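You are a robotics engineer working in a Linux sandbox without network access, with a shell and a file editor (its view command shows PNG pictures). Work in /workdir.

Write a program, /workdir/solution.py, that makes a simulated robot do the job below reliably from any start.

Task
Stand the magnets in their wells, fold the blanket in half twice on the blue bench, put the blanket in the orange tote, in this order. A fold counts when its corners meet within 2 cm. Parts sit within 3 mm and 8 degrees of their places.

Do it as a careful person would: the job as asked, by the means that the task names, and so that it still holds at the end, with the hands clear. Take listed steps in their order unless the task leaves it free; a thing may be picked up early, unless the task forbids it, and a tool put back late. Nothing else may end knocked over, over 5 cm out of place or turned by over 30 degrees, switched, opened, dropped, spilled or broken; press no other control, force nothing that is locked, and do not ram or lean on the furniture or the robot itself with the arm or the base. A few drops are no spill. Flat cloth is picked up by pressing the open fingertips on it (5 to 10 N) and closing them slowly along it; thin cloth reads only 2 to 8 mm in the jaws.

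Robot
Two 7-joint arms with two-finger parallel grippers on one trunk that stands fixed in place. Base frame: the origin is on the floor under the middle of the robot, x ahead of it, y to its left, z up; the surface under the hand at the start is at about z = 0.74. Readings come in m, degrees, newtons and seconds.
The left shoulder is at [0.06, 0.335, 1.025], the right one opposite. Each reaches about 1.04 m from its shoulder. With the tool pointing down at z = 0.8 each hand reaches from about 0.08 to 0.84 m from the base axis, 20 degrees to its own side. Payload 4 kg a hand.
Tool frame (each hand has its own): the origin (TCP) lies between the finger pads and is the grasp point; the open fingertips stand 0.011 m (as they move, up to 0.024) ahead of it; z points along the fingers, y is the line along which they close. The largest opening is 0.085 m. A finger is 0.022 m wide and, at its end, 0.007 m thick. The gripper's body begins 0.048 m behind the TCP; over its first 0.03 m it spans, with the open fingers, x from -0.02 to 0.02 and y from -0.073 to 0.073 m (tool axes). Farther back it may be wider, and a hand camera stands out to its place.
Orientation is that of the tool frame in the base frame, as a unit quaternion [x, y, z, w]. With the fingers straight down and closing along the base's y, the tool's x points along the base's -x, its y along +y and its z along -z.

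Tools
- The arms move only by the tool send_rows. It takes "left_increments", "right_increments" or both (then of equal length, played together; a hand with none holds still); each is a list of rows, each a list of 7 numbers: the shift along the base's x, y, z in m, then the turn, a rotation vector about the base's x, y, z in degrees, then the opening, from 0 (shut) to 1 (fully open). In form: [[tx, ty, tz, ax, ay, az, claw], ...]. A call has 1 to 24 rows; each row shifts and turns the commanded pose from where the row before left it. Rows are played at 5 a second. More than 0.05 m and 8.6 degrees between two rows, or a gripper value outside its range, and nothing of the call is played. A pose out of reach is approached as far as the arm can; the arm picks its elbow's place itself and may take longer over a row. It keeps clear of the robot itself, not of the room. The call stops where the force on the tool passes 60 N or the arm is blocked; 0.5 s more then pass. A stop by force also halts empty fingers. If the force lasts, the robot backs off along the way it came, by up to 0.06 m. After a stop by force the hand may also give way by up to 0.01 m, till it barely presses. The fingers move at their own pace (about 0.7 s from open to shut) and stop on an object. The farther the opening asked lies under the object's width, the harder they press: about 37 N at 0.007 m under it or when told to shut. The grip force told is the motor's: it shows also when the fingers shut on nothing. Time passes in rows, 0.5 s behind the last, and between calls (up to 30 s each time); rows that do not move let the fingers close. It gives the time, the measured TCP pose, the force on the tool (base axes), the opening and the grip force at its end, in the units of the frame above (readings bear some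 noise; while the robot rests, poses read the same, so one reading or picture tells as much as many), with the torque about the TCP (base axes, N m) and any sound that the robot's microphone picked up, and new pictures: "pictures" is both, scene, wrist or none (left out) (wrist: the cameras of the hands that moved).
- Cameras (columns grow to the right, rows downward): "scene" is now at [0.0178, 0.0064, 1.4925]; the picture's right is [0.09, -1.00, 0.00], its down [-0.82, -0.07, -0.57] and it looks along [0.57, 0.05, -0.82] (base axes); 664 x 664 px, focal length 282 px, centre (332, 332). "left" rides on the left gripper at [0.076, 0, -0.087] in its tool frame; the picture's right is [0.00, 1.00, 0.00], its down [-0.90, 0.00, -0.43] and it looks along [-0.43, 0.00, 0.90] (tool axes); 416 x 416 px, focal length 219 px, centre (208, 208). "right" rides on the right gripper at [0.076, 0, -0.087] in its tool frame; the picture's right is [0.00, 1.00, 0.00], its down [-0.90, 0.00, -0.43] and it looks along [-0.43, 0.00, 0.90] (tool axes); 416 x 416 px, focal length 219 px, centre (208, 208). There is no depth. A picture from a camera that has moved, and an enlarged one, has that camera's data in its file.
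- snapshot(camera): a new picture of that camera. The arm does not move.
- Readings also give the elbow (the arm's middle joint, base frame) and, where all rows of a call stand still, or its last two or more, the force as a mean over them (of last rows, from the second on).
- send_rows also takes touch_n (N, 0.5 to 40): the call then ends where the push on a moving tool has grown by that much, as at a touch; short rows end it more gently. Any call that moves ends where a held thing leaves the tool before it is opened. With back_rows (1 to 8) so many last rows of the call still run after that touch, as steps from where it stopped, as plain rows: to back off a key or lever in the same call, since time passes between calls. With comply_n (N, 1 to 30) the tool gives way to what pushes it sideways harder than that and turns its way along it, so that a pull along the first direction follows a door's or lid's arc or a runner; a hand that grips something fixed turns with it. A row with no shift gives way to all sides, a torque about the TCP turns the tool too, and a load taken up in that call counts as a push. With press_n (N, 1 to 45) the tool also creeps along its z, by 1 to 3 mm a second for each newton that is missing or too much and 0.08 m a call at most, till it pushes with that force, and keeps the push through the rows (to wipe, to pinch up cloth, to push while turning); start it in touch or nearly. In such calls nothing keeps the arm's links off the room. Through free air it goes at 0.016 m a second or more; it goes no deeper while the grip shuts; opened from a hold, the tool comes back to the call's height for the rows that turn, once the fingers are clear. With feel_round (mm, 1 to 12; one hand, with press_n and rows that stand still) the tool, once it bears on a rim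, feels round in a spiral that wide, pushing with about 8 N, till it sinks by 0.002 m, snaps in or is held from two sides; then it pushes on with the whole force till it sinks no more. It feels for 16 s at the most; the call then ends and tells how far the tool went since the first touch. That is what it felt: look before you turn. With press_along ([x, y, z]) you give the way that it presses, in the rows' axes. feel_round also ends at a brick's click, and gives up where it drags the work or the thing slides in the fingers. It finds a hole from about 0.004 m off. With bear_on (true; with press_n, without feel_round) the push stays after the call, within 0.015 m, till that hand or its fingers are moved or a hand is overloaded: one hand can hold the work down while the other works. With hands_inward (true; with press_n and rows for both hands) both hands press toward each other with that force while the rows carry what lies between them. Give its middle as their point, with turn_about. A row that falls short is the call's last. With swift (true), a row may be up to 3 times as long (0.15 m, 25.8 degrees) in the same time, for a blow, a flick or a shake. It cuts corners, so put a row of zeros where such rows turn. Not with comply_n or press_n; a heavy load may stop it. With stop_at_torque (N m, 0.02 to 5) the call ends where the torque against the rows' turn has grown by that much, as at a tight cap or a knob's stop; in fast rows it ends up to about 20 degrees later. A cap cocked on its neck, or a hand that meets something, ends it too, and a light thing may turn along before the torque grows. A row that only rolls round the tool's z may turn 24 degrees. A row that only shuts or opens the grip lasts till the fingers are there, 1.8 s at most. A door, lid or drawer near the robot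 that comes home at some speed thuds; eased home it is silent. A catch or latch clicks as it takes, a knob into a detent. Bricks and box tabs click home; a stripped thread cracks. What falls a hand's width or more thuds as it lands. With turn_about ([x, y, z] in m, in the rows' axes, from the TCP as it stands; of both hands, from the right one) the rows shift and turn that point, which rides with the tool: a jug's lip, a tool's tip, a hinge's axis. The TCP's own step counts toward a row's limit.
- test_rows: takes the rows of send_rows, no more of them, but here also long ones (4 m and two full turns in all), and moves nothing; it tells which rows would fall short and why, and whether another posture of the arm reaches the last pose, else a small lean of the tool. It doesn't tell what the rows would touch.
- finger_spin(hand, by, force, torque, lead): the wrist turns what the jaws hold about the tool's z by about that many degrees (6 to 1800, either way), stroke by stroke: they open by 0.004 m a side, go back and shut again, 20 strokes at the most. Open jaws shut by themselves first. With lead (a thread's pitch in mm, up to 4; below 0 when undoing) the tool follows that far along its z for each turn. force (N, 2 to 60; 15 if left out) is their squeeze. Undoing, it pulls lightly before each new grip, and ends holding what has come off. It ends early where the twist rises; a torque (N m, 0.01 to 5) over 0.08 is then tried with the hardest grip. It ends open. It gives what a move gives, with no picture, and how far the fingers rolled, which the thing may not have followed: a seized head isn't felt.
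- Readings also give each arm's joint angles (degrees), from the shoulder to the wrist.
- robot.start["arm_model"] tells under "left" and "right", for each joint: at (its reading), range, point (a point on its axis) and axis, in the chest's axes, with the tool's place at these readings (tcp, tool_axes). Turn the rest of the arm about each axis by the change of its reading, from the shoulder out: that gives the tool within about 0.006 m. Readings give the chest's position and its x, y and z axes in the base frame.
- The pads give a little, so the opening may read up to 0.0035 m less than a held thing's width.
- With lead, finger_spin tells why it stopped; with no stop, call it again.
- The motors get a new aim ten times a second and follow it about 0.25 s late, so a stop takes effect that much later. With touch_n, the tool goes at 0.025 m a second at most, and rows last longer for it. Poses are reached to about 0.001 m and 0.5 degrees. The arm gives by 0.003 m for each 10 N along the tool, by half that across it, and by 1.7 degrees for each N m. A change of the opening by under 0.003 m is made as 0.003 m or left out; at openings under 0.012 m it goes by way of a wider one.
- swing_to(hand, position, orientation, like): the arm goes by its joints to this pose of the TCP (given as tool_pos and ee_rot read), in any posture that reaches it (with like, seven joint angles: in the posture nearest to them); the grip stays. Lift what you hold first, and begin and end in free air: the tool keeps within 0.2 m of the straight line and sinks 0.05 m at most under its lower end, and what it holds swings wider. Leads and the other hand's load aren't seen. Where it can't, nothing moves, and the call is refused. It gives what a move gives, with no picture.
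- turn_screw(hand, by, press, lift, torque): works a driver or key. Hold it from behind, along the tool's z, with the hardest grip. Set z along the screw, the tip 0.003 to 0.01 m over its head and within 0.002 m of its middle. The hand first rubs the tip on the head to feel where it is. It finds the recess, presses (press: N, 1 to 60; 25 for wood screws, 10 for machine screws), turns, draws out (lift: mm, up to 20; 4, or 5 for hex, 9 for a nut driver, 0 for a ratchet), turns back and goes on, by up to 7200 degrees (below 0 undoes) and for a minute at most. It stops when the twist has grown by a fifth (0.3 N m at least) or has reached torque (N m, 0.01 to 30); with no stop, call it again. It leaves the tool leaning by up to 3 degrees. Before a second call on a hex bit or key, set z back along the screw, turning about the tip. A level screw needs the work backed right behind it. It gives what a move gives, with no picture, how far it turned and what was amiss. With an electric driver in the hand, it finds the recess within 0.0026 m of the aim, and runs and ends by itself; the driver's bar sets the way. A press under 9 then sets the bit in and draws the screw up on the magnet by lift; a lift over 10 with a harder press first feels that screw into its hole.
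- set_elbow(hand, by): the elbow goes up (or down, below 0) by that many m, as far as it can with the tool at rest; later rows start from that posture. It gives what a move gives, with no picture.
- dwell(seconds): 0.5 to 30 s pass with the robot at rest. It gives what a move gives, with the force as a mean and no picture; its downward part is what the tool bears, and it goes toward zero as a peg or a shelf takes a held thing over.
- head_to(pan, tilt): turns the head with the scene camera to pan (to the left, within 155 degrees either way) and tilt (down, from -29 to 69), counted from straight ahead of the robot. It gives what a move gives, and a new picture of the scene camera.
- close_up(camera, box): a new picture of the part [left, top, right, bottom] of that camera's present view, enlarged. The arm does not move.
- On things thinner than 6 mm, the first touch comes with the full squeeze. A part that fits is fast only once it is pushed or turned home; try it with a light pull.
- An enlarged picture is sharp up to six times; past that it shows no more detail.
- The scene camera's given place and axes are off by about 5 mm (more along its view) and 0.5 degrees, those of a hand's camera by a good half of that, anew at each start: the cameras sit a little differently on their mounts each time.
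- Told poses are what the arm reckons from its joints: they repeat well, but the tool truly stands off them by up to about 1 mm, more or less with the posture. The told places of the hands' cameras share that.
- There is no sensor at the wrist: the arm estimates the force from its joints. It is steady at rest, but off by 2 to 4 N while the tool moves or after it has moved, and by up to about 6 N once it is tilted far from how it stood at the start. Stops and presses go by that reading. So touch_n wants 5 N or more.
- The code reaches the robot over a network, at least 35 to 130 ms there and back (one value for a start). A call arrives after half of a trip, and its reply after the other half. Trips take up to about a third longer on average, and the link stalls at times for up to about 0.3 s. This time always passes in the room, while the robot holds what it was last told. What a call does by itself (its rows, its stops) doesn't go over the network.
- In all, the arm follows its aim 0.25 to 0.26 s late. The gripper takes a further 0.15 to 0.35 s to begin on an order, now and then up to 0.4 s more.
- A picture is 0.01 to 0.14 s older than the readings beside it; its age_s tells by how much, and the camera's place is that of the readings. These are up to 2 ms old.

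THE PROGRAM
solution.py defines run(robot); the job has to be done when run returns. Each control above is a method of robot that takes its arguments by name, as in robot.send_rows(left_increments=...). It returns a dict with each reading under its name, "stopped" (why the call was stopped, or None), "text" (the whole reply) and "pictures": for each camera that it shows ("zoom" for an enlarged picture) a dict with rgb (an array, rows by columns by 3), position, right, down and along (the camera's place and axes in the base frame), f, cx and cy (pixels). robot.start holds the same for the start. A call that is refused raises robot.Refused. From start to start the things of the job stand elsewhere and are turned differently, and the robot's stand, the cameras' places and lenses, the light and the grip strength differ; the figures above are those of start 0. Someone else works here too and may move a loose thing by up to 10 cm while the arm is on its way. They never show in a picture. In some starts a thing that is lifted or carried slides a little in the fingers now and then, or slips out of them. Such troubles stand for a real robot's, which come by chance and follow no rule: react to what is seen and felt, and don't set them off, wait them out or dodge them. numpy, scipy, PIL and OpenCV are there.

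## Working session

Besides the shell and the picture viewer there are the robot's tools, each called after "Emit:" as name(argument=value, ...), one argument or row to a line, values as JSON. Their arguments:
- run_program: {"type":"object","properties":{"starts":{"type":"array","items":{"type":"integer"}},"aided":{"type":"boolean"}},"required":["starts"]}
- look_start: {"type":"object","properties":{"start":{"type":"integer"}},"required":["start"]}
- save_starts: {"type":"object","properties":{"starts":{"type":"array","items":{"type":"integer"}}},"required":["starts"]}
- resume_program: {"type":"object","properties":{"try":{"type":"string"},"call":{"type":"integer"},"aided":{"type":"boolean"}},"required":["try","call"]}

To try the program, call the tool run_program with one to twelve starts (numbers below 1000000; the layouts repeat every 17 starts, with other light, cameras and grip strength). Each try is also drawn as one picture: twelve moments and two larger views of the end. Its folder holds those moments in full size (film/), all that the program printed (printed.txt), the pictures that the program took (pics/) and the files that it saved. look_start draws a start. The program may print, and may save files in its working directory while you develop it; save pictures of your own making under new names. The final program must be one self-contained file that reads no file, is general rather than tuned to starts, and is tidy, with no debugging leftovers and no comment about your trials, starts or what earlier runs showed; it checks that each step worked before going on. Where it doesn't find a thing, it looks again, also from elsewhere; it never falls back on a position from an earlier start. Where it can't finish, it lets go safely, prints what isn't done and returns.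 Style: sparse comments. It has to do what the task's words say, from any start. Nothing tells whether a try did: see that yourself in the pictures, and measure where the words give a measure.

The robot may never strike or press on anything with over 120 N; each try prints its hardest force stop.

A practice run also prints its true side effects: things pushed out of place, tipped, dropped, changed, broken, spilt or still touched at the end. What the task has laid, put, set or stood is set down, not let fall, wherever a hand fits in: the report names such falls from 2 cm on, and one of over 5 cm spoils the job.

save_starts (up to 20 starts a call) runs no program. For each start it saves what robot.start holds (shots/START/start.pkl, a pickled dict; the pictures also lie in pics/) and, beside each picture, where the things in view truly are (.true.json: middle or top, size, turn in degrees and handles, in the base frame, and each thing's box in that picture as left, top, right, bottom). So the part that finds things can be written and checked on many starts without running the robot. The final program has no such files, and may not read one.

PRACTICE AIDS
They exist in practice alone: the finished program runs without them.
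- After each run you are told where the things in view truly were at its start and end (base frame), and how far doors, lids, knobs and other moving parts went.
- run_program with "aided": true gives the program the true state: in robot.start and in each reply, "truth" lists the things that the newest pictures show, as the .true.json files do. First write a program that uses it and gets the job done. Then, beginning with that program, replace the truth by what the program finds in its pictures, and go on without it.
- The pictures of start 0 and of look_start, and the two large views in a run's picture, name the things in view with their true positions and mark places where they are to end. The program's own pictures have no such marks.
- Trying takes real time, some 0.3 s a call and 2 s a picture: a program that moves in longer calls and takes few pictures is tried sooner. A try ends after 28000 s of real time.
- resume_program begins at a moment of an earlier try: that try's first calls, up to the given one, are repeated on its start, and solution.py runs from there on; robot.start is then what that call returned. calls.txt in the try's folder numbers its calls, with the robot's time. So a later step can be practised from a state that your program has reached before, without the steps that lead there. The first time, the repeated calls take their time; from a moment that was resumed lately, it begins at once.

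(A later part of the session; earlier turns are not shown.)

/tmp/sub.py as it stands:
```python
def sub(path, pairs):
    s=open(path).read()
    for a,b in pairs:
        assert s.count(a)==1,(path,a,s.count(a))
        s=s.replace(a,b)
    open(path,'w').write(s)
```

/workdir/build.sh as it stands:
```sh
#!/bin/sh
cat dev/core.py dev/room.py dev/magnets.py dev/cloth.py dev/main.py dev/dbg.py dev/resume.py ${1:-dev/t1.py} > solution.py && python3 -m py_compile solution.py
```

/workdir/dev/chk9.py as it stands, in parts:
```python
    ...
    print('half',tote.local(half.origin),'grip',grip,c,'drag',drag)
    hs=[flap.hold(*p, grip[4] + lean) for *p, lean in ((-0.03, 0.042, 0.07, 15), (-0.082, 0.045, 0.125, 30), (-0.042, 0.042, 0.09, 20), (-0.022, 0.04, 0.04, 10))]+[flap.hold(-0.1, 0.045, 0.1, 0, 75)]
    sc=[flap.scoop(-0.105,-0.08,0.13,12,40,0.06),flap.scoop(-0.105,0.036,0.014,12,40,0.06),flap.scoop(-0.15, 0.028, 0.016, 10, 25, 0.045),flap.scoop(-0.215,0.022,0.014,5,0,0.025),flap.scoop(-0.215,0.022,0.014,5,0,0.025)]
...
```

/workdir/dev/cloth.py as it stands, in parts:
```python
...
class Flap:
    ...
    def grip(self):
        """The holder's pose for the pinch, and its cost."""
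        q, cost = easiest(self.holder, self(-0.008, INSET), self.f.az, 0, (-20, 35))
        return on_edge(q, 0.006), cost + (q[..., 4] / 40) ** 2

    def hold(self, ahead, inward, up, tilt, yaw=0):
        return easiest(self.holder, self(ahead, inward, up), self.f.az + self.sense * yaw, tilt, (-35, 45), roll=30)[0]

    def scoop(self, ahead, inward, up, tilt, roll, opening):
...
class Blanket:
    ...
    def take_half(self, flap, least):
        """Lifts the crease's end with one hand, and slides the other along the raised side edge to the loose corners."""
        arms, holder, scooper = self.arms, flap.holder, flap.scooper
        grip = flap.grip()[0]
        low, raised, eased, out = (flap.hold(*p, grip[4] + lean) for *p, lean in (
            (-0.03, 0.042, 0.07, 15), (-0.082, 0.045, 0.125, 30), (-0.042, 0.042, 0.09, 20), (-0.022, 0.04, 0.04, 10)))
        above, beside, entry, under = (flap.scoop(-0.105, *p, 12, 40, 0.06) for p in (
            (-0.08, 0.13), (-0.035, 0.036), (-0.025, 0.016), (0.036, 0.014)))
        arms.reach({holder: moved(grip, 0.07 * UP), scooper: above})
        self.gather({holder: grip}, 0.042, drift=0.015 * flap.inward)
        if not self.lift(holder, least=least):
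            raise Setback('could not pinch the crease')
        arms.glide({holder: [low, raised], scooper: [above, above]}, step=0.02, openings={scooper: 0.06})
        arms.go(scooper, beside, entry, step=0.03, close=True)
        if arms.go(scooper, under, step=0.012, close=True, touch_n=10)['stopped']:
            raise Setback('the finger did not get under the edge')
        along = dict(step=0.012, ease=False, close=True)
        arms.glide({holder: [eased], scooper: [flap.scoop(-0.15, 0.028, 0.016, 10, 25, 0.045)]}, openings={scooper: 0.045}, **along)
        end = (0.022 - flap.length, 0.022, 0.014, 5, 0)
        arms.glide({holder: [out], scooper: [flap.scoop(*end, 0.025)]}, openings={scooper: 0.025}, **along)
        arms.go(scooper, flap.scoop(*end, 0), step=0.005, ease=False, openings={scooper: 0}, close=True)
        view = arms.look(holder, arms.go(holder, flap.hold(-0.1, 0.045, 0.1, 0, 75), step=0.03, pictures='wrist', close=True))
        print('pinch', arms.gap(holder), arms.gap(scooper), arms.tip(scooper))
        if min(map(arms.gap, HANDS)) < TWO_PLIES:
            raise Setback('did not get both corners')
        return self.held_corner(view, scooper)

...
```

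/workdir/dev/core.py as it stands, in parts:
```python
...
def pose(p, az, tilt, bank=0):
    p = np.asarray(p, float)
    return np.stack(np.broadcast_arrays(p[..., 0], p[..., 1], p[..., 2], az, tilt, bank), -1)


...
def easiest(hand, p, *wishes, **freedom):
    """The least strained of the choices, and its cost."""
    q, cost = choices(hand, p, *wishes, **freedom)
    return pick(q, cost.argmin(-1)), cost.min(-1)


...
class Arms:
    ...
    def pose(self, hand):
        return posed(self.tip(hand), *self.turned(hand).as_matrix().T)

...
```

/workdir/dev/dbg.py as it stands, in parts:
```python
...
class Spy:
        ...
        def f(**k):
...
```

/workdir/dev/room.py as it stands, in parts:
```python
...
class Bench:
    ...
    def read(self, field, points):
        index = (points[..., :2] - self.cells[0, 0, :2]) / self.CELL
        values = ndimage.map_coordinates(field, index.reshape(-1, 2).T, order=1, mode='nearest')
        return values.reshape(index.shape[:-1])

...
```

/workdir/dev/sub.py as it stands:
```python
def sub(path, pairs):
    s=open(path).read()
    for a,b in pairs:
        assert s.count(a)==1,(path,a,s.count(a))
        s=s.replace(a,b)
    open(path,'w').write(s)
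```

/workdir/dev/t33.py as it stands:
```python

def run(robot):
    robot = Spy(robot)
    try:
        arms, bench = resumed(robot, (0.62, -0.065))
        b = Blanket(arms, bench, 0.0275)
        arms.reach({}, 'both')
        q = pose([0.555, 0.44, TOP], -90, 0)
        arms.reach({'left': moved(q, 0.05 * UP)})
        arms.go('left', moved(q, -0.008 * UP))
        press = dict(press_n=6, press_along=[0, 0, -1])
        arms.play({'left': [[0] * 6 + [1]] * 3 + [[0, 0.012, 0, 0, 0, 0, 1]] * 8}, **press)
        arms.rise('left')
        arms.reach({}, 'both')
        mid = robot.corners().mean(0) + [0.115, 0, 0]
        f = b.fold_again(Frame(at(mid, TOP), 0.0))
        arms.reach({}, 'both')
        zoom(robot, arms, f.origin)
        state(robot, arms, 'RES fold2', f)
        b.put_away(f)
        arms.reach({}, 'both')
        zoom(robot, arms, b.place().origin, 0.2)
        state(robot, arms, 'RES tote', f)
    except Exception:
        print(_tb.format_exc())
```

```bash
cd /workdir; cat > /tmp/e2.py <<'EOF'
exec(open('dev/sub.py').read())
sub('dev/cloth.py', [
('''    def hold(self, ahead, inward, up, tilt, yaw=0):
        return easiest(self.holder, self(ahead, inward, up), self.f.az + self.sense * yaw, tilt, (-35, 45), roll=30)[0]
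''', '''    def hold(self, ahead, inward, up, tilt, bank, yaw=0):
        return pose(self(ahead, inward, up), self.f.az + self.sense * yaw, tilt, self.sense * bank)
'''),
('''(flap.hold(*p, grip[4] + lean) for *p, lean in (
            (-0.03, 0.042, 0.07, 15), (-0.082, 0.045, 0.125, 30), (-0.042, 0.042, 0.09, 20), (-0.022, 0.04, 0.04, 10)))
''', '''(flap.hold(*p, grip[4] / 2 + lean, bank) for *p, lean, bank in (
            (-0.03, 0.042, 0.07, 15, 10), (-0.082, 0.045, 0.125, 25, 20), (-0.042, 0.042, 0.09, 18, 20), (-0.022, 0.04, 0.04, 12, 15)))
'''),
('''flap.hold(-0.1, 0.045, 0.1, 0, 75)''', '''flap.hold(-0.1, 0.045, 0.1, -grip[4] / 2 - 5, 0, 75)'''),
])
sub('dev/chk9.py', [('''[flap.hold(*p, grip[4] + lean) for *p, lean in ((-0.03, 0.042, 0.07, 15), (-0.082, 0.045, 0.125, 30), (-0.042, 0.042, 0.09, 20), (-0.022, 0.04, 0.04, 10))]+[flap.hold(-0.1, 0.045, 0.1, 0, 75)]''',
'''[flap.hold(*p, grip[4] / 2 + lean, bank) for *p, lean, bank in ((-0.03, 0.042, 0.07, 15, 10), (-0.082, 0.045, 0.125, 25, 20), (-0.042, 0.042, 0.09, 18, 20), (-0.022, 0.04, 0.04, 12, 15))]+[flap.hold(-0.1, 0.045, 0.1, -grip[4] / 2 - 5, 0, 75)]''')])
EOF
python3 /tmp/e2.py; python3 dev/chk9.py 2>&1 | grep holds; ./build.sh dev/t33.py
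```

```text
 holds [([15.0, 10.0], 0.0, 65), ([25.0, 20.0], 0.0, 12), ([18.0, 20.0], 0.0, 27), ([12.0, 15.0], 0.0, 85), ([-5.0, 0.0], 0.0, 68)]
 holds [([17.5, 10.0], 0.0, 63), ([27.5, 20.0], 0.0, 12), ([20.5, 20.0], 0.0, 25), ([14.5, 15.0], 0.0, 82), ([-7.5, 0.0], 0.0, 69)]
 holds [([17.5, 10.0], 0.0, 63), ([27.5, 20.0], 0.0, 12), ([20.5, 20.0], 0.0, 25), ([14.5, 15.0], 0.0, 82), ([-7.5, 0.0], 0.0, 69)]
 holds [([20.0, 10.0], 0.0, 61), ([30.0, 20.0], 0.0, 11), ([23.0, 20.0], 0.0, 23), ([17.0, 15.0], 0.0, 79), ([-10.0, 0.0], 0.0, 71)]
 holds [([17.5, 10.0], 0.0, 63), ([27.5, 20.0], 0.0, 12), ([20.5, 20.0], 0.0, 25), ([14.5, 15.0], 0.0, 82), ([-7.5, 0.0], 0.0, 69)]
 holds [([17.5, 10.0], 0.0, 63), ([27.5, 20.0], 0.0, 12), ([20.5, 20.0], 0.0, 25), ([14.5, 15.0], 0.0, 82), ([-7.5, 0.0], 0.0, 69)]
 holds [([30.0, 10.0], 0.0, 54), ([40.0, 20.0], 0.0, 10), ([33.0, 20.0], 0.0, 14), ([27.0, 15.0], 0.0, 69), ([-20.0, 0.0], 0.1, 78)]
 holds [([32.5, 10.0], 0.0, 52), ([42.5, 20.0], 0.0, 10), ([35.5, 20.0], 0.0, 12), ([29.5, 15.0], 0.0, 67), ([-22.5, 0.0], 0.2, 80)]
```

Emit:
resume_program(
  try="068_start53",
  call=63,
  aided=true,
)

```text
start 53: the program ran to its end; ended at 321 s after 59 calls; force stops 0; side effects: none; picture: runs/083_start53/film.png
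truly, at the start (base frame, m): magnet middle [0.494, -0.23, 0.757], turned -92.0 degrees; magnet middle [0.55, -0.253, 0.757], turned 2.0 degrees; magnet middle [0.622, -0.236, 0.757], turned -80.0 degrees; magnet middle [0.886, -0.148, 0.757], turned -121.0 degrees; magnet middle [0.778, -0.253, 0.757], turned -119.0 degrees; blanket middle [0.64, 0.321, 0.765], its own corners [[0.501, 0.353, 0.741], [0.606, 0.287, 0.741], [0.72, 0.382, 0.741], [0.679, 0.27, 0.756]], 19% lying open; blue bench top [0.725, 0.434, 0.74], turned 90.0 degrees; orange tote top [0.648, -0.065, 0.744], turned -90.0 degrees; small wire spool middle [0.55, -0.428, 0.769], turned -90.0 degrees; tote middle [0.62, -0.065, 0.756], turned -90.0 degrees; spool washer middle [0.66, -0.385, 0.745], turned -90.0 degrees; brake disc middle [0.66, -0.46, 0.745], turned -90.0 degrees
truly, at the end (base frame, m): magnet middle [0.494, -0.23, 0.757], turned -92.0 degrees; magnet middle [0.55, -0.253, 0.757], turned 2.0 degrees; magnet middle [0.886, -0.148, 0.757], turned -121.0 degrees; blanket middle [0.534, 0.318, 0.745], its own corners [[0.501, 0.523, 0.741], [0.385, 0.188, 0.738], [0.389, 0.213, 0.74], [0.493, 0.517, 0.741]], 46% lying open; blue bench top [0.725, 0.434, 0.74], turned 90.0 degrees; orange tote top [0.648, -0.065, 0.744], turned -90.0 degrees; tote middle [0.62, -0.065, 0.756], turned -90.0 degrees
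```

```bash
cd /workdir; cat dev/lg.sh; grep -v '^     >' runs/083_start53/log.txt | cut -c1-230 | sed -n 8,75p
```

```text
#!/bin/sh
cut -c1-${3:-260} runs/$1/log.txt | grep -v '^     > \(  \|pict\|[0-9.]* times\)' | grep -v 'snapshot\|close_up\|^     c' | tail -n ${2:-30}
## room 0.5840559708969788
[5] send_rows rise t=203.8 real=36  | l [0.555  0.5363 0.8757] F[1.3, -0.5, -2.2] gap 0.0849 g0.0 q[-34  40 -20  80  14  62 102]
     c [[0.448, 0.57, 0.741], [0.435, 0.214, 0.741], [0.434, 0.208, 0.741], [0.443, 0.562, 0.741]] open 0.51 top 0.754
[6] send_rows reach t=208.6 real=44 scene+left | l [0.4354 0.6649 1.0597] F[2.7, -3.0, 0.8] gap 0.0849 g0.1 q[-39   8   4  97  -2  50   3]
[7] send_rows reach<view_at<overlook<inspect<measure t=211.3 real=49 left | l [0.5156 0.3842 1.0652] F[1.9, -1.4, -0.3] gap 0.0849 g0.1 q[-15  16 -10  81   3  78  -2]
## shift left None [0.9967 1.     0.9755]
## size [-4.4596 -5.1219] [-1.0859  3.4222] [2.0104 0.7817 0.8055 0.6988] [0.6763 0.5576 0.4433 0.5645 0.6662 0.2038 0.4339 0.2062]
##      TRUE [356, 6, 354, 9, 362, 348] [[448, 570, 1], [435, 214, 1], [434, 208, 1], [443, 562, 1]] top 0.754
[8] send_rows reach<take_half<fold_again t=214.7 real=54  | l [0.6578 0.2299 0.8098] F[1.4, -1.1, -0.7] gap 0.0849 g0.1 q[  4  52 -11  66  10  64 -15] | r [0.5431 0.1474 0.882 ] F[2.3, 0.7, 2.0] gap 0.0851 g0.1 q[ -1  53 -49 100 -
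[9] send_rows gather<take_half<fold_again t=216.3 real=58  | l [0.6583 0.2297 0.7434] F[0.3, -2.6, -2.5] gap 0.0421 g0.0 q[  4  57 -10  69  10  55 -16]
[10] send_rows gather<take_half<fold_again t=217.7 real=65  | l [0.66   0.2294 0.7396] F[-0.9, -0.6, 8.2] gap 0.0423 g2.1 q[  4  57 -10  69  10  54 -16]
     c [[0.448, 0.57, 0.741], [0.435, 0.214, 0.741], [0.434, 0.208, 0.741], [0.443, 0.561, 0.741]] open 0.51 top 0.754
[11] send_rows gather<take_half<fold_again t=219.2 real=74  | l [0.6608 0.2425 0.7419] F[0.9, -4.1, 9.4] gap 0.012 g1.6 q[  3  57 -10  69  10  54 -14]
     c [[0.452, 0.565, 0.741], [0.446, 0.207, 0.741], [0.445, 0.201, 0.741], [0.447, 0.556, 0.741]] open 0.5 top 0.758
## pinch [(0.012, 9.4)]
##      TRUE [358, 6, 355, 10, 364, 349] [[452, 565, 1], [446, 207, 1], [445, 201, 1], [447, 556, 1]] top 0.758
[12] send_rows lift<take_half<fold_again t=220.8 real=82  | l [0.66   0.2442 0.7419] F[1.0, -2.4, 5.1] gap 0.0021 g9.7 q[  3  57 -10  70  10  54 -14]
     c [[0.452, 0.565, 0.741], [0.447, 0.207, 0.741], [0.447, 0.201, 0.741], [0.447, 0.556, 0.741]] open 0.49 top 0.759
## lifted [(0.0021, 9.7)]
## SETBACK could not pinch the crease 220.8
[13] send_rows grip<drop_half<fold_again t=222.6 real=90  | r [0.5432 0.1469 0.8808] F[0.6, 1.0, 2.5] gap 0.0405 g0.0 q[ -1  54 -50 100 -20   2  32]
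## room 0.09974111581874248
[14] send_rows drop_half<fold_again t=224.6 real=100  | r [0.5428 0.0863 1.0221] F[2.3, -0.8, 1.4] gap 0.0405 g0.0 q[-11  36 -52  97 -22  23  25]
[15] send_rows drop_half<fold_again t=225.3 real=104  | l [0.6564 0.2485 0.7467] F[0.4, -2.0, -0.3] gap 0.0021 g9.3 q[  3  56 -10  69  10  56 -14]
## room 0.12166212671483968
[16] send_rows brush<drop_half<fold_again t=226.9 real=112  | l [0.6569 0.2283 0.7466] F[1.1, -1.3, 0.2] gap 0.0396 g0.0 q[  5  57 -10  68  10  56 -16]
     c [[0.452, 0.565, 0.741], [0.445, 0.208, 0.741], [0.445, 0.202, 0.741], [0.447, 0.556, 0.741]] open 0.5 top 0.76
## room 0.08832700999177887
[17] send_rows brush<drop_half<fold_again t=228.7 real=117  | l [0.6557 0.1787 0.7884] F[1.7, -1.6, -2.4] gap 0.0396 g0.0 q[ 10  55 -10  64   9  62 -19]
     c [[0.452, 0.565, 0.741], [0.443, 0.208, 0.741], [0.442, 0.202, 0.741], [0.447, 0.556, 0.741]] open 0.51 top 0.757
## room 0.09232885194663479
[18] send_rows rise<drop_half<fold_again t=230.4 real=119  | l [0.6557 0.1788 0.8802] F[1.3, 0.0, -1.3] gap 0.0396 g0.1 q[ 10  49 -10  58   8  74 -18]
[19] send_rows reach<view_at<overlook<inspect<measure t=234.4 real=124  | l [0.4352 0.6654 1.0596] F[1.3, -2.3, -1.5] gap 0.0851 g0.0 q[-35   8   9  97  -2  50   3]
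[20] swing_to swing<reach<view_at<overlook<inspect t=237.6 real=130  | r [ 0.5563 -0.2767  1.0604] F[0.7, 0.2, -1.0] gap 0.0405 g0.0 q[ 4  7 -2 98  0 50  1]
[21] send_rows reach<view_at<overlook<inspect<measure t=240.2 real=133 right+left | l [0.5153 0.3842 1.0655] F[1.2, -1.1, -1.7] gap 0.0851 g0.1 q[-14  16  -9  81   3  78  -2] | r [ 0.5569 -0.2767  1.0595] F[-0.7, 1.2, 1.9] gap 0.0
## shift left None [0.9967 1.     0.9755]
## size [-2.2238 -6.5467] [-1.0647  1.3812] [1.2168 0.8445 0.8126 2.2929] [0.6812 0.5519 0.4461 0.5585 0.672  0.1981 0.441  0.2021]
##      TRUE [357, 6, 354, 10, 363, 348] [[452, 565, 1], [443, 208, 1], [442, 202, 1], [447, 556, 1]] top 0.757
[22] send_rows reach<take_half<fold_again t=243.7 real=138  | l [0.6657 0.2251 0.8107] F[1.3, -1.7, -1.9] gap 0.0851 g0.0 q[  5  53  -9  64   8  64 -13] | r [0.5482 0.1427 0.8822] F[0.4, 0.6, 2.8] gap 0.0851 g0.1 q[ -1  53 -48 100
[23] send_rows gather<take_half<fold_again t=245.2 real=142  | l [0.6634 0.224  0.7428] F[-0.7, -1.2, -2.4] gap 0.0423 g0.1 q[  6  58  -8  67   8  56 -14]
[24] send_rows gather<take_half<fold_again t=247.4 real=151  | l [0.6654 0.2241 0.7391] F[-1.5, -0.7, 10.0] gap 0.0428 g2.6 q[  6  58  -8  67   8  56 -14]
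[25] send_rows gather<take_half<fold_again t=249.0 real=160  | l [0.6655 0.2372 0.7415] F[0.9, -1.9, 7.3] gap 0.0115 g0.8 q[  5  58  -8  67   8  55 -13]
     c [[0.454, 0.563, 0.741], [0.443, 0.207, 0.741], [0.442, 0.201, 0.741], [0.449, 0.554, 0.741]] open 0.5 top 0.758
## pinch [(0.0115, 7.3)]
##      TRUE [356, 6, 353, 10, 362, 347] [[454, 563, 1], [443, 207, 1], [442, 201, 1], [449, 554, 1]] top 0.758
[26] send_rows lift<take_half<fold_again t=250.6 real=168  | l [0.6651 0.2389 0.7415] F[1.2, -2.7, 5.4] gap 0.0023 g3.5 q[  5  57  -8  68   8  55 -13]
     c [[0.455, 0.562, 0.741], [0.444, 0.207, 0.741], [0.444, 0.2, 0.741], [0.45, 0.553, 0.741]] open 0.49 top 0.759
## lifted [(0.0023, 3.5)]
[27] send_rows lift<take_half<fold_again t=251.5 real=172  | l [0.6637 0.2391 0.7616] F[2.5, -1.7, -2.4] gap 0.0023 g3.0 q[  5  56  -8  68   8  57 -13]
     c [[0.455, 0.562, 0.741], [0.444, 0.207, 0.741], [0.443, 0.2, 0.741], [0.45, 0.553, 0.741]] open 0.5 top 0.776
## lifted [(0.0023, 3.0)]
[28] send_rows take_half<fold_again t=254.1 real=184  | l [0.5901 0.2449 0.8646] F[3.0, -0.7, -2.1] gap 0.0023 g2.7 q[-28  33 -35 113  -5  14   3] | r [0.5484 0.1427 0.8819] F[0.8, 1.4, 1.5] gap 0.06 g0.0 q[ -1  53 -48 100 -30   3
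     c [[0.473, 0.554, 0.741], [0.425, 0.2, 0.741], [0.423, 0.193, 0.741], [0.467, 0.546, 0.741]] open 0.43 top 0.872
## room 0.05768779850033098
[29] send_rows take_half<fold_again t=256.3 real=191  | r [0.5488 0.1976 0.7677] F[1.1, 0.2, 3.9] gap 0.06 g0.1 q[  6  70 -50  94 -24  -9  45]
## room 0.012539274888392057
[30] send_rows take_half<fold_again t=259.5 real=200  | r [0.5502 0.2567 0.7655] F[1.3, 1.7, 1.3] gap 0.06 g0.0 q[ 15  70 -45  86 -28  -6  42]
     c [[0.473, 0.554, 0.741], [0.425, 0.2, 0.741], [0.423, 0.202, 0.765], [0.467, 0.546, 0.741]] open 0.43 top 0.872
## room 0.00901722988044501
[31] send_rows take_half<fold_again t=261.8 real=208  | l [0.6303 0.2411 0.83  ] F[0.3, -1.3, -1.0] gap 0.0023 g3.3 q[-21  41 -29  99  -3  26   2] | r [0.5142 0.2452 0.7701] F[1.3, 2.2, -0.3] gap 0.0444 g0.1 q[ 12  70 -50  92 -33 
     c [[0.473, 0.554, 0.741], [0.424, 0.2, 0.742], [0.417, 0.213, 0.773], [0.467, 0.546, 0.741]] open 0.47 top 0.842
## room 0.027127128903074407
[32] send_rows take_half<fold_again t=263.4 real=215  | l [0.6479 0.2396 0.7881] F[0.4, -0.7, -0.5] gap 0.0 g23.6 q[-13  47 -22  91   0  31  -2] | r [0.4712 0.2348 0.7651] F[1.2, 1.2, 0.5] gap 0.0271 g0.0 q[ 10  71 -53  96 -46 -10
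     c [[0.475, 0.556, 0.741], [0.413, 0.207, 0.744], [0.409, 0.209, 0.765], [0.468, 0.548, 0.741]] open 0.48 top 0.785
## room 0.06939901584050259
[33] send_rows take_half<fold_again t=265.6 real=223  | r [0.4635 0.2238 0.7529] F[1.6, 1.6, 3.6] gap 0.0021 g24.7 q[  6  76 -58  99 -43 -14  27]
     c [[0.476, 0.558, 0.741], [0.405, 0.212, 0.748], [0.401, 0.211, 0.76], [0.469, 0.55, 0.741]] open 0.49 top 0.777
## room 0.07485374762869754
```

View /workdir/runs/083_start53/film.png

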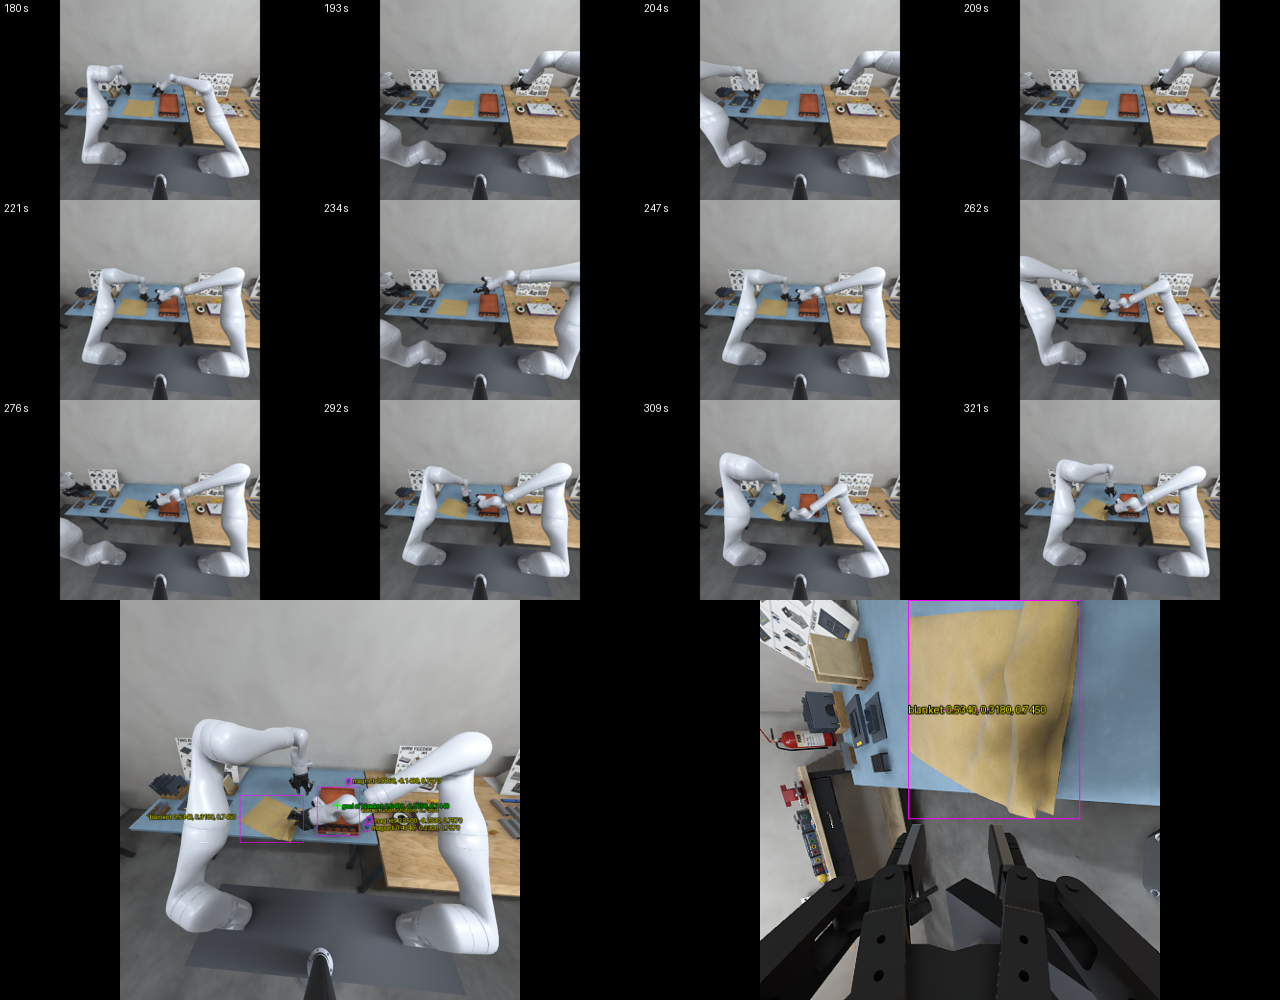

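```bash
cd /workdir; grep -v '^     >' runs/083_start53/log.txt | cut -c1-200 | sed -n 76,150p | grep -v room; grep -h "## lifted" runs/082_start*/log.txt | sort | uniq -c | sort -k1nr | awk '{$1="";print}' | grep -o "([0-9.]*, [0-9.]*)" | sort | tr '\n' ' ' | cut -c1-3000
```

```text
[34] send_rows take_half<fold_again t=268.9 real=236 left | l [0.5732 0.2453 0.8404] F[0.8, -1.0, -1.1] gap 0.0 g24.6 q[ 12  39  10  86 -14  57 -71]
## pinch 0.0 0.0021 [0.4635 0.2238 0.753 ]
##      TRUE [353, 12, 346, 10, 355, 344] [[476, 558, 1], [405, 212, 8], [401, 211, 20], [469, 550, 1]] top 0.777
## SETBACK did not get both corners 268.9
[35] send_rows grip<drop_half<fold_again t=270.1 real=240  | r [0.4637 0.2249 0.7553] F[0.6, 2.0, 5.5] gap 0.0407 g0.1 q[  6  75 -58  99 -43 -14  27]
     c [[0.476, 0.558, 0.741], [0.405, 0.212, 0.741], [0.403, 0.218, 0.77], [0.469, 0.55, 0.741]] open 0.49 top 0.782
[36] send_rows drop_half<fold_again t=272.1 real=244  | r [0.4622 0.1643 0.8938] F[1.1, 1.1, 0.6] gap 0.04 g0.1 q[  3  48 -48 106 -52   6  19]
     c [[0.476, 0.558, 0.741], [0.402, 0.214, 0.741], [0.402, 0.206, 0.745], [0.469, 0.55, 0.741]] open 0.5 top 0.758
[37] send_rows rise<drop_half<fold_again t=272.8 real=245  | l [0.5732 0.2451 0.8797] F[2.6, -1.3, -2.5] gap 0.0 g24.0 q[ 12  36  10  83 -13  63 -72]
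[38] send_rows reach<view_at<overlook<inspect<measure t=276.2 real=247  | l [0.4357 0.6656 1.0602] F[3.2, -2.4, 0.2] gap 0.0851 g0.1 q[-24   8  21  97  -5  50   5]
[39] swing_to swing<reach<view_at<overlook<inspect t=279.7 real=250  | r [ 0.5566 -0.2766  1.0596] F[0.1, 1.2, -0.3] gap 0.04 g0.0 q[ 3  8 -3 97  0 50  1]
[40] send_rows reach<view_at<overlook<inspect<measure t=282.3 real=253 right+left | l [0.5152 0.3842 1.0653] F[2.1, -0.9, -1.1] gap 0.0851 g0.1 q[-3 15  5 81 -1 78  2] | r [ 0.5563 -0.2765  1.06  ] F[
## shift left None [0.9967 1.     0.9755]
## size [  1.2859 -13.7962] [-1.703  -7.0131] [2.5225 0.8473 0.7577 1.0702] [0.7054 0.5088 0.4706 0.5526 0.6229 0.1653 0.404  0.211 ]
##      TRUE [351, 8, 350, 10, 359, 342] [[476, 558, 1], [402, 214, 1], [402, 206, 5], [469, 550, 1]] top 0.758
[41] send_rows reach<take_half<fold_again t=285.8 real=256  | l [0.6201 0.1927 0.8095] F[1.1, -2.5, -0.8] gap 0.0851 g0.1 q[13 48 -1 74  2 58 -3] | r [0.4904 0.1339 0.8823] F[0.7, -0.6, 1.7] gap 0.084
[42] send_rows gather<take_half<fold_again t=287.4 real=259  | l [0.6206 0.1922 0.744 ] F[1.3, -1.8, -0.5] gap 0.0421 g0.2 q[13 53 -1 77  2 50 -3]
     c [[0.476, 0.558, 0.741], [0.402, 0.213, 0.741], [0.402, 0.205, 0.745], [0.469, 0.55, 0.741]] open 0.5 top 0.757
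[43] send_rows gather<take_half<fold_again t=288.7 real=263  | l [0.6221 0.1921 0.7388] F[-0.1, -2.1, 9.6] gap 0.0428 g1.3 q[13 54 -1 77  2 50 -3]
     c [[0.476, 0.558, 0.741], [0.402, 0.212, 0.741], [0.402, 0.205, 0.745], [0.469, 0.55, 0.741]] open 0.5 top 0.757
[44] send_rows gather<take_half<fold_again t=290.3 real=269  | l [0.6255 0.2044 0.741 ] F[-0.6, -4.0, 8.7] gap 0.0113 g0.5 q[12 53 -2 77  2 49 -2]
     c [[0.479, 0.557, 0.741], [0.409, 0.206, 0.741], [0.407, 0.2, 0.741], [0.472, 0.549, 0.741]] open 0.49 top 0.764
## pinch [(0.0113, 8.7)]
##      TRUE [357, 6, 355, 10, 364, 348] [[479, 557, 1], [409, 206, 1], [407, 200, 1], [472, 549, 1]] top 0.764
[45] send_rows lift<take_half<fold_again t=291.9 real=274  | l [0.6252 0.2067 0.7409] F[0.8, -0.8, 6.3] gap 0.0037 g29.8 q[11 53 -2 77  2 50 -1]
     c [[0.479, 0.557, 0.741], [0.41, 0.205, 0.741], [0.408, 0.199, 0.741], [0.472, 0.549, 0.741]] open 0.49 top 0.766
## lifted [(0.0037, 29.8)]
[46] send_rows lift<take_half<fold_again t=293.0 real=278  | l [0.6234 0.2071 0.7605] F[2.2, -0.7, -2.5] gap 0.0037 g30.2 q[11 51 -2 77  2 52 -1]
     c [[0.479, 0.557, 0.741], [0.41, 0.206, 0.741], [0.407, 0.199, 0.741], [0.472, 0.549, 0.741]] open 0.49 top 0.781
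## lifted [(0.0037, 30.2)]
[47] send_rows take_half<fold_again t=295.6 real=289  | l [0.5513 0.2259 0.8651] F[2.7, -1.6, -2.8] gap 0.0037 g30.5 q[-30  32 -36 116 -18  17  25] | r [0.4906 0.1334 0.8818] F[0.5, 1.7, 0.1] gap 0.06
     c [[0.495, 0.544, 0.741], [0.382, 0.205, 0.739], [0.379, 0.199, 0.74], [0.487, 0.538, 0.741]] open 0.42 top 0.878
[48] send_rows take_half<fold_again t=297.7 real=295  | r [0.502  0.1874 0.768 ] F[1.2, 0.0, 0.2] gap 0.06 g0.1 q[ 11  67 -48 108 -19 -31  26]
     c [[0.495, 0.544, 0.741], [0.384, 0.205, 0.744], [0.38, 0.199, 0.746], [0.488, 0.537, 0.741]] open 0.42 top 0.878
[49] send_rows take_half<fold_again t=300.9 real=306  | r [0.5153 0.2464 0.7659] F[0.5, 0.6, 3.9] gap 0.06 g0.1 q[ 19  68 -45  98 -23 -27  26]
     c [[0.498, 0.544, 0.741], [0.429, 0.206, 0.745], [0.432, 0.2, 0.748], [0.49, 0.537, 0.741]] open 0.4 top 0.878
[50] send_rows take_half<fold_again t=302.5 real=312  | l [0.5912 0.2149 0.8299] F[1.2, -2.5, 0.1] gap 0.0037 g29.7 q[-19  39 -26 102 -14  28  20] | r [0.4746 0.2415 0.7683] F[1.5, 1.8, 1.1] gap 0.044
     c [[0.499, 0.544, 0.741], [0.411, 0.209, 0.743], [0.423, 0.229, 0.747], [0.491, 0.537, 0.741]] open 0.42 top 0.843
[51] send_rows take_half<fold_again t=304.3 real=319  | l [0.6086 0.2095 0.7796] F[1.7, -2.0, -0.6] gap 0.0037 g30.0 q[ -8  45 -17  95  -8  32  14] | r [0.4332 0.2354 0.764 ] F[1.8, 1.0, 1.4] gap 0.02
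     c [[0.498, 0.544, 0.741], [0.392, 0.207, 0.741], [0.392, 0.237, 0.747], [0.491, 0.537, 0.741]] open 0.45 top 0.794
[52] send_rows take_half<fold_again t=305.4 real=323  | r [0.4304 0.2287 0.7544] F[2.0, 1.5, 2.7] gap 0.0 g23.8 q[ 11  77 -61 108 -30 -35   4]
     c [[0.498, 0.544, 0.741], [0.393, 0.206, 0.741], [0.393, 0.236, 0.742], [0.49, 0.537, 0.741]] open 0.45 top 0.794
[53] send_rows take_half<fold_again t=308.8 real=336 left | l [0.5351 0.2295 0.8407] F[-0.1, -1.7, -1.0] gap 0.0037 g29.8 q[ 19  36  16  93 -17  55 -58]
     c [[0.51, 0.534, 0.741], [0.388, 0.205, 0.735], [0.387, 0.234, 0.735], [0.501, 0.528, 0.741]] open 0.42 top 0.862
## pinch 0.0037 0.0 [0.4305 0.2287 0.7541]
##      TRUE [350, 29, 315, 10, 324, 342] [[510, 534, 1], [388, 205, -5], [387, 234, -5], [501, 528, 1]] top 0.862
## SETBACK did not get both corners 308.8
[54] send_rows grip<drop_half<fold_again t=310.2 real=341  | r [0.4306 0.2288 0.7562] F[2.0, 2.0, 5.8] gap 0.0405 g0.1 q[ 11  76 -61 108 -30 -35   4]
     c [[0.508, 0.53, 0.741], [0.388, 0.2, 0.749], [0.389, 0.229, 0.749], [0.5, 0.524, 0.741]] open 0.42 top 0.862
[55] send_rows drop_half<fold_again t=312.1 real=347  | r [0.4179 0.1699 0.8943] F[1.7, 1.5, 1.1] gap 0.04 g0.1 q[  2  52 -64 117 -48 -23   6]
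     c [[0.505, 0.526, 0.741], [0.386, 0.195, 0.728], [0.386, 0.22, 0.731], [0.497, 0.52, 0.741]] open 0.42 top 0.862
[56] send_rows drop_half<fold_again t=315.5 real=360  | l [0.6241 0.2099 0.7521] F[0.1, -0.9, -0.3] gap 0.0037 g30.0 q[11 52 -1 76  1 52 -1]
     c [[0.501, 0.523, 0.741], [0.406, 0.185, 0.741], [0.404, 0.21, 0.742], [0.493, 0.517, 0.741]] open 0.43 top 0.777
[57] send_rows brush<drop_half<fold_again t=317.1 real=365  | l [0.6201 0.1899 0.7521] F[1.0, -1.6, -1.7] gap 0.04 g0.1 q[13 52 -1 76  1 52 -3]
     c [[0.501, 0.523, 0.741], [0.399, 0.185, 0.741], [0.399, 0.21, 0.742], [0.493, 0.517, 0.741]] open 0.44 top 0.778
[58] send_rows brush<drop_half<fold_again t=318.9 real=370  | l [0.6093 0.1415 0.7882] F[0.1, -3.0, -1.3] gap 0.04 g0.0 q[18 50 -1 74  0 56 -7]
     c [[0.501, 0.523, 0.741], [0.385, 0.188, 0.738], [0.389, 0.213, 0.74], [0.493, 0.517, 0.741]] open 0.46 top 0.775
[59] send_rows rise<drop_half<fold_again t=320.6 real=372  | l [0.6099 0.1419 0.8798] F[1.2, -0.3, -1.0] gap 0.04 g0.0 q[18 44 -1 68  0 68 -7]
## Traceback (most recent call last):
  File "solution.py", line 1985, in run
    f = b.fold_again(Frame(at(mid, TOP), 0.0))
  File "solution.py", line 1825, in fold_again
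    raise Setback('could not take up the side edge')
(0.0009, 37.6) (0.0014, 0.0) (0.0014, 0.1) (0.0016, 27.6) (0.002, 27.5) (0.002, 27.7) (0.002, 3.6) (0.002, 35.3) (0.002, 36.1) (0.002, 37.7) (0.002, 38.2) (0.002, 43.1) (0.002, 43.1) (0.002, 43.4) (0.0023, 10.1) (0.0023, 13.1) (0.0023, 13.4) (0.0023, 3.0) (0.0023, 4.4) (0.0023, 4.6) (0.0023, 4.6) (0.0023, 5.5) (0.0023, 9.9) (0.0024, 10.8) (0.0024, 11.1) (0.0024, 11.3) (0.0024, 11.6) (0.0024, 11.8) (0.0024, 12.4) (0.0024, 27.6) (0.0024, 28.0) (0.0024, 28.2) (0.0024, 37.6) (0.0024, 38.1) (0.0024, 42.9) (0.0024, 5.9) (0.0024, 5.9) (0.0024, 5.9) (0.0024, 8.1) (0.0024, 8.5) (0.0024, 9.8) (0.0024, 9.9) (0.0025, 12.7) (0.0025, 16.3) (0.0025, 16.6) (0.0025, 21.2) (0.0025, 21.9) (0.0025, 7.1) (0.0025, 8.5) (0.0025, 9.3) (0.0027, 10.5) (0.0027, 10.7) (0.0027, 10.7) (0.0027, 11.2) (0.0027, 13.6) (0.0027, 2.9) (0.0027, 27.7) (0.0027, 28.4) (0.0027, 28.8) (0.0027, 3.6) (0.0027, 3.8) (0.0027, 3.8) (0.0027, 3.9) (0.0027, 4.4) (0.0027, 4.6) (0.0027, 4.7) (0.0027, 4.9) (0.0027, 4.9) (0.0027, 5.0) (0.0027, 5.1) (0.0027, 5.1) (0.0027, 5.2) (0.0027, 5.4) (0.0027, 5.6) (0.0027, 5.9) (0.0027, 6.3) (0.0027, 6.7) (0.0027, 6.8) (0.0027, 7.3) (0.0027, 7.5) (0.0027, 7.6) (0.0027, 7.7) (0.0027, 7.9) (0.0027, 7.9) (0.0027, 8.0) (0.0027, 8.4) (0.0027, 9.2) (0.0027, 9.3) (0.0027, 9.5) (0.0028, 12.4) (0.0028, 12.8) (0.0028, 13.2) (0.0028, 13.7) (0.0028, 15.0) (0.0028, 15.3) (0.0028, 3.1) (0.0028, 4.0) (0.0028, 4.1) (0.0028, 6.7) (0.0028, 6.8) (0.0028, 9.2) (0.0028, 9.3) (0.0029, 10.9) (0.0029, 2.1) (0.0029, 2.3) (0.0029, 2.7) (0.0029, 2.9) (0.0029, 3.1) (0.0029, 3.5) (0.0029, 3.7) (0.0029, 4.1) (0.0029, 4.2) (0.0029, 4.6) (0.0029, 4.6) (0.0029, 4.7) (0.0029, 4.7) (0.0029, 4.7) (0.0029, 4.8) (0.0029, 4.8) (0.0029, 4.8) (0.0029, 4.8) (0.0029, 4.9) (0.0029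, 5.0) (0.0029, 5.1) (0.0029, 5.2) (0.0029, 5.3) (0.0029, 5.5) (0.0029, 5.6) (0.0029, 5.6) (0.0029, 5.7) (0.0029, 5.7) (0.0029, 5.8) (0.0029, 5.8) (0.0029, 5.9) (0.0029, 6.1) (0.0029, 6.2) (0.0029, 6.3) (0.0029, 6.6) (0.0029, 7.0) (0.0029, 7.0) (0.0029, 7.1) (0.0029, 7.3) (0.0029, 7.9) (0.0029, 8.0) (0.0029, 8.0) (0.0029, 8.1) (0.0029, 8.1) (0.0029, 8.2) (0.0029, 8.3) (0.0029, 8.4) (0.0029, 9.1) (0.0029, 9.2) (0.0029, 9.6) (0.0031, 2.9) (0.0031, 28.6) (0.0031, 29.3) (0.0031, 3.4) (0.0031, 3.7) (0.0031, 4.0) (0.0031, 4.0) (0.0031, 4.1) (0.0031, 6.0) (0.0031, 6.1) (0.0031, 6.3) (0.0031, 6.4) (0.0031, 6.7) (0.0031, 8.2) (0.0031, 8.3) (0.0032, 10.1) (0.0032, 10.4) (0.0032, 11.1) (0.0032, 11.2) (0.0032, 12.2) (0.0032, 2.9) (0.0032, 25.5) (0.0032, 25.8) (0.0032, 3.7) (0.0032, 3.8) (0.0032, 35.8) (0.0032, 35.9) (0.0032, 39.5) (0.0032, 39.8) (0.0032, 4.0) (0.0032, 4.4) (0.0032, 7.3) (0.0032, 7.7) (0.0032, 8.2) (0.0033, 10.0) (0.0033, 16.5) (0.0033, 38.1) (0.0033, 4.3) (0.0033, 4.9) (0.0033, 5.3) (0.0033, 5.4) (0.0033, 5.8) (0.0033, 9.6) (0.0035, 10.0) (0.0035, 10.3) (0.0035, 10.5) (0.0035, 11.2) (0.0035, 11.4) (0.0035, 11.5) (0.0035, 11.5) (0.0035, 27.7) (0.0035, 27.8) (0.0035, 28.2) (0.0035, 3.0) (0.0035, 37.8) (0.0035, 37.9) (0.0035, 4
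```

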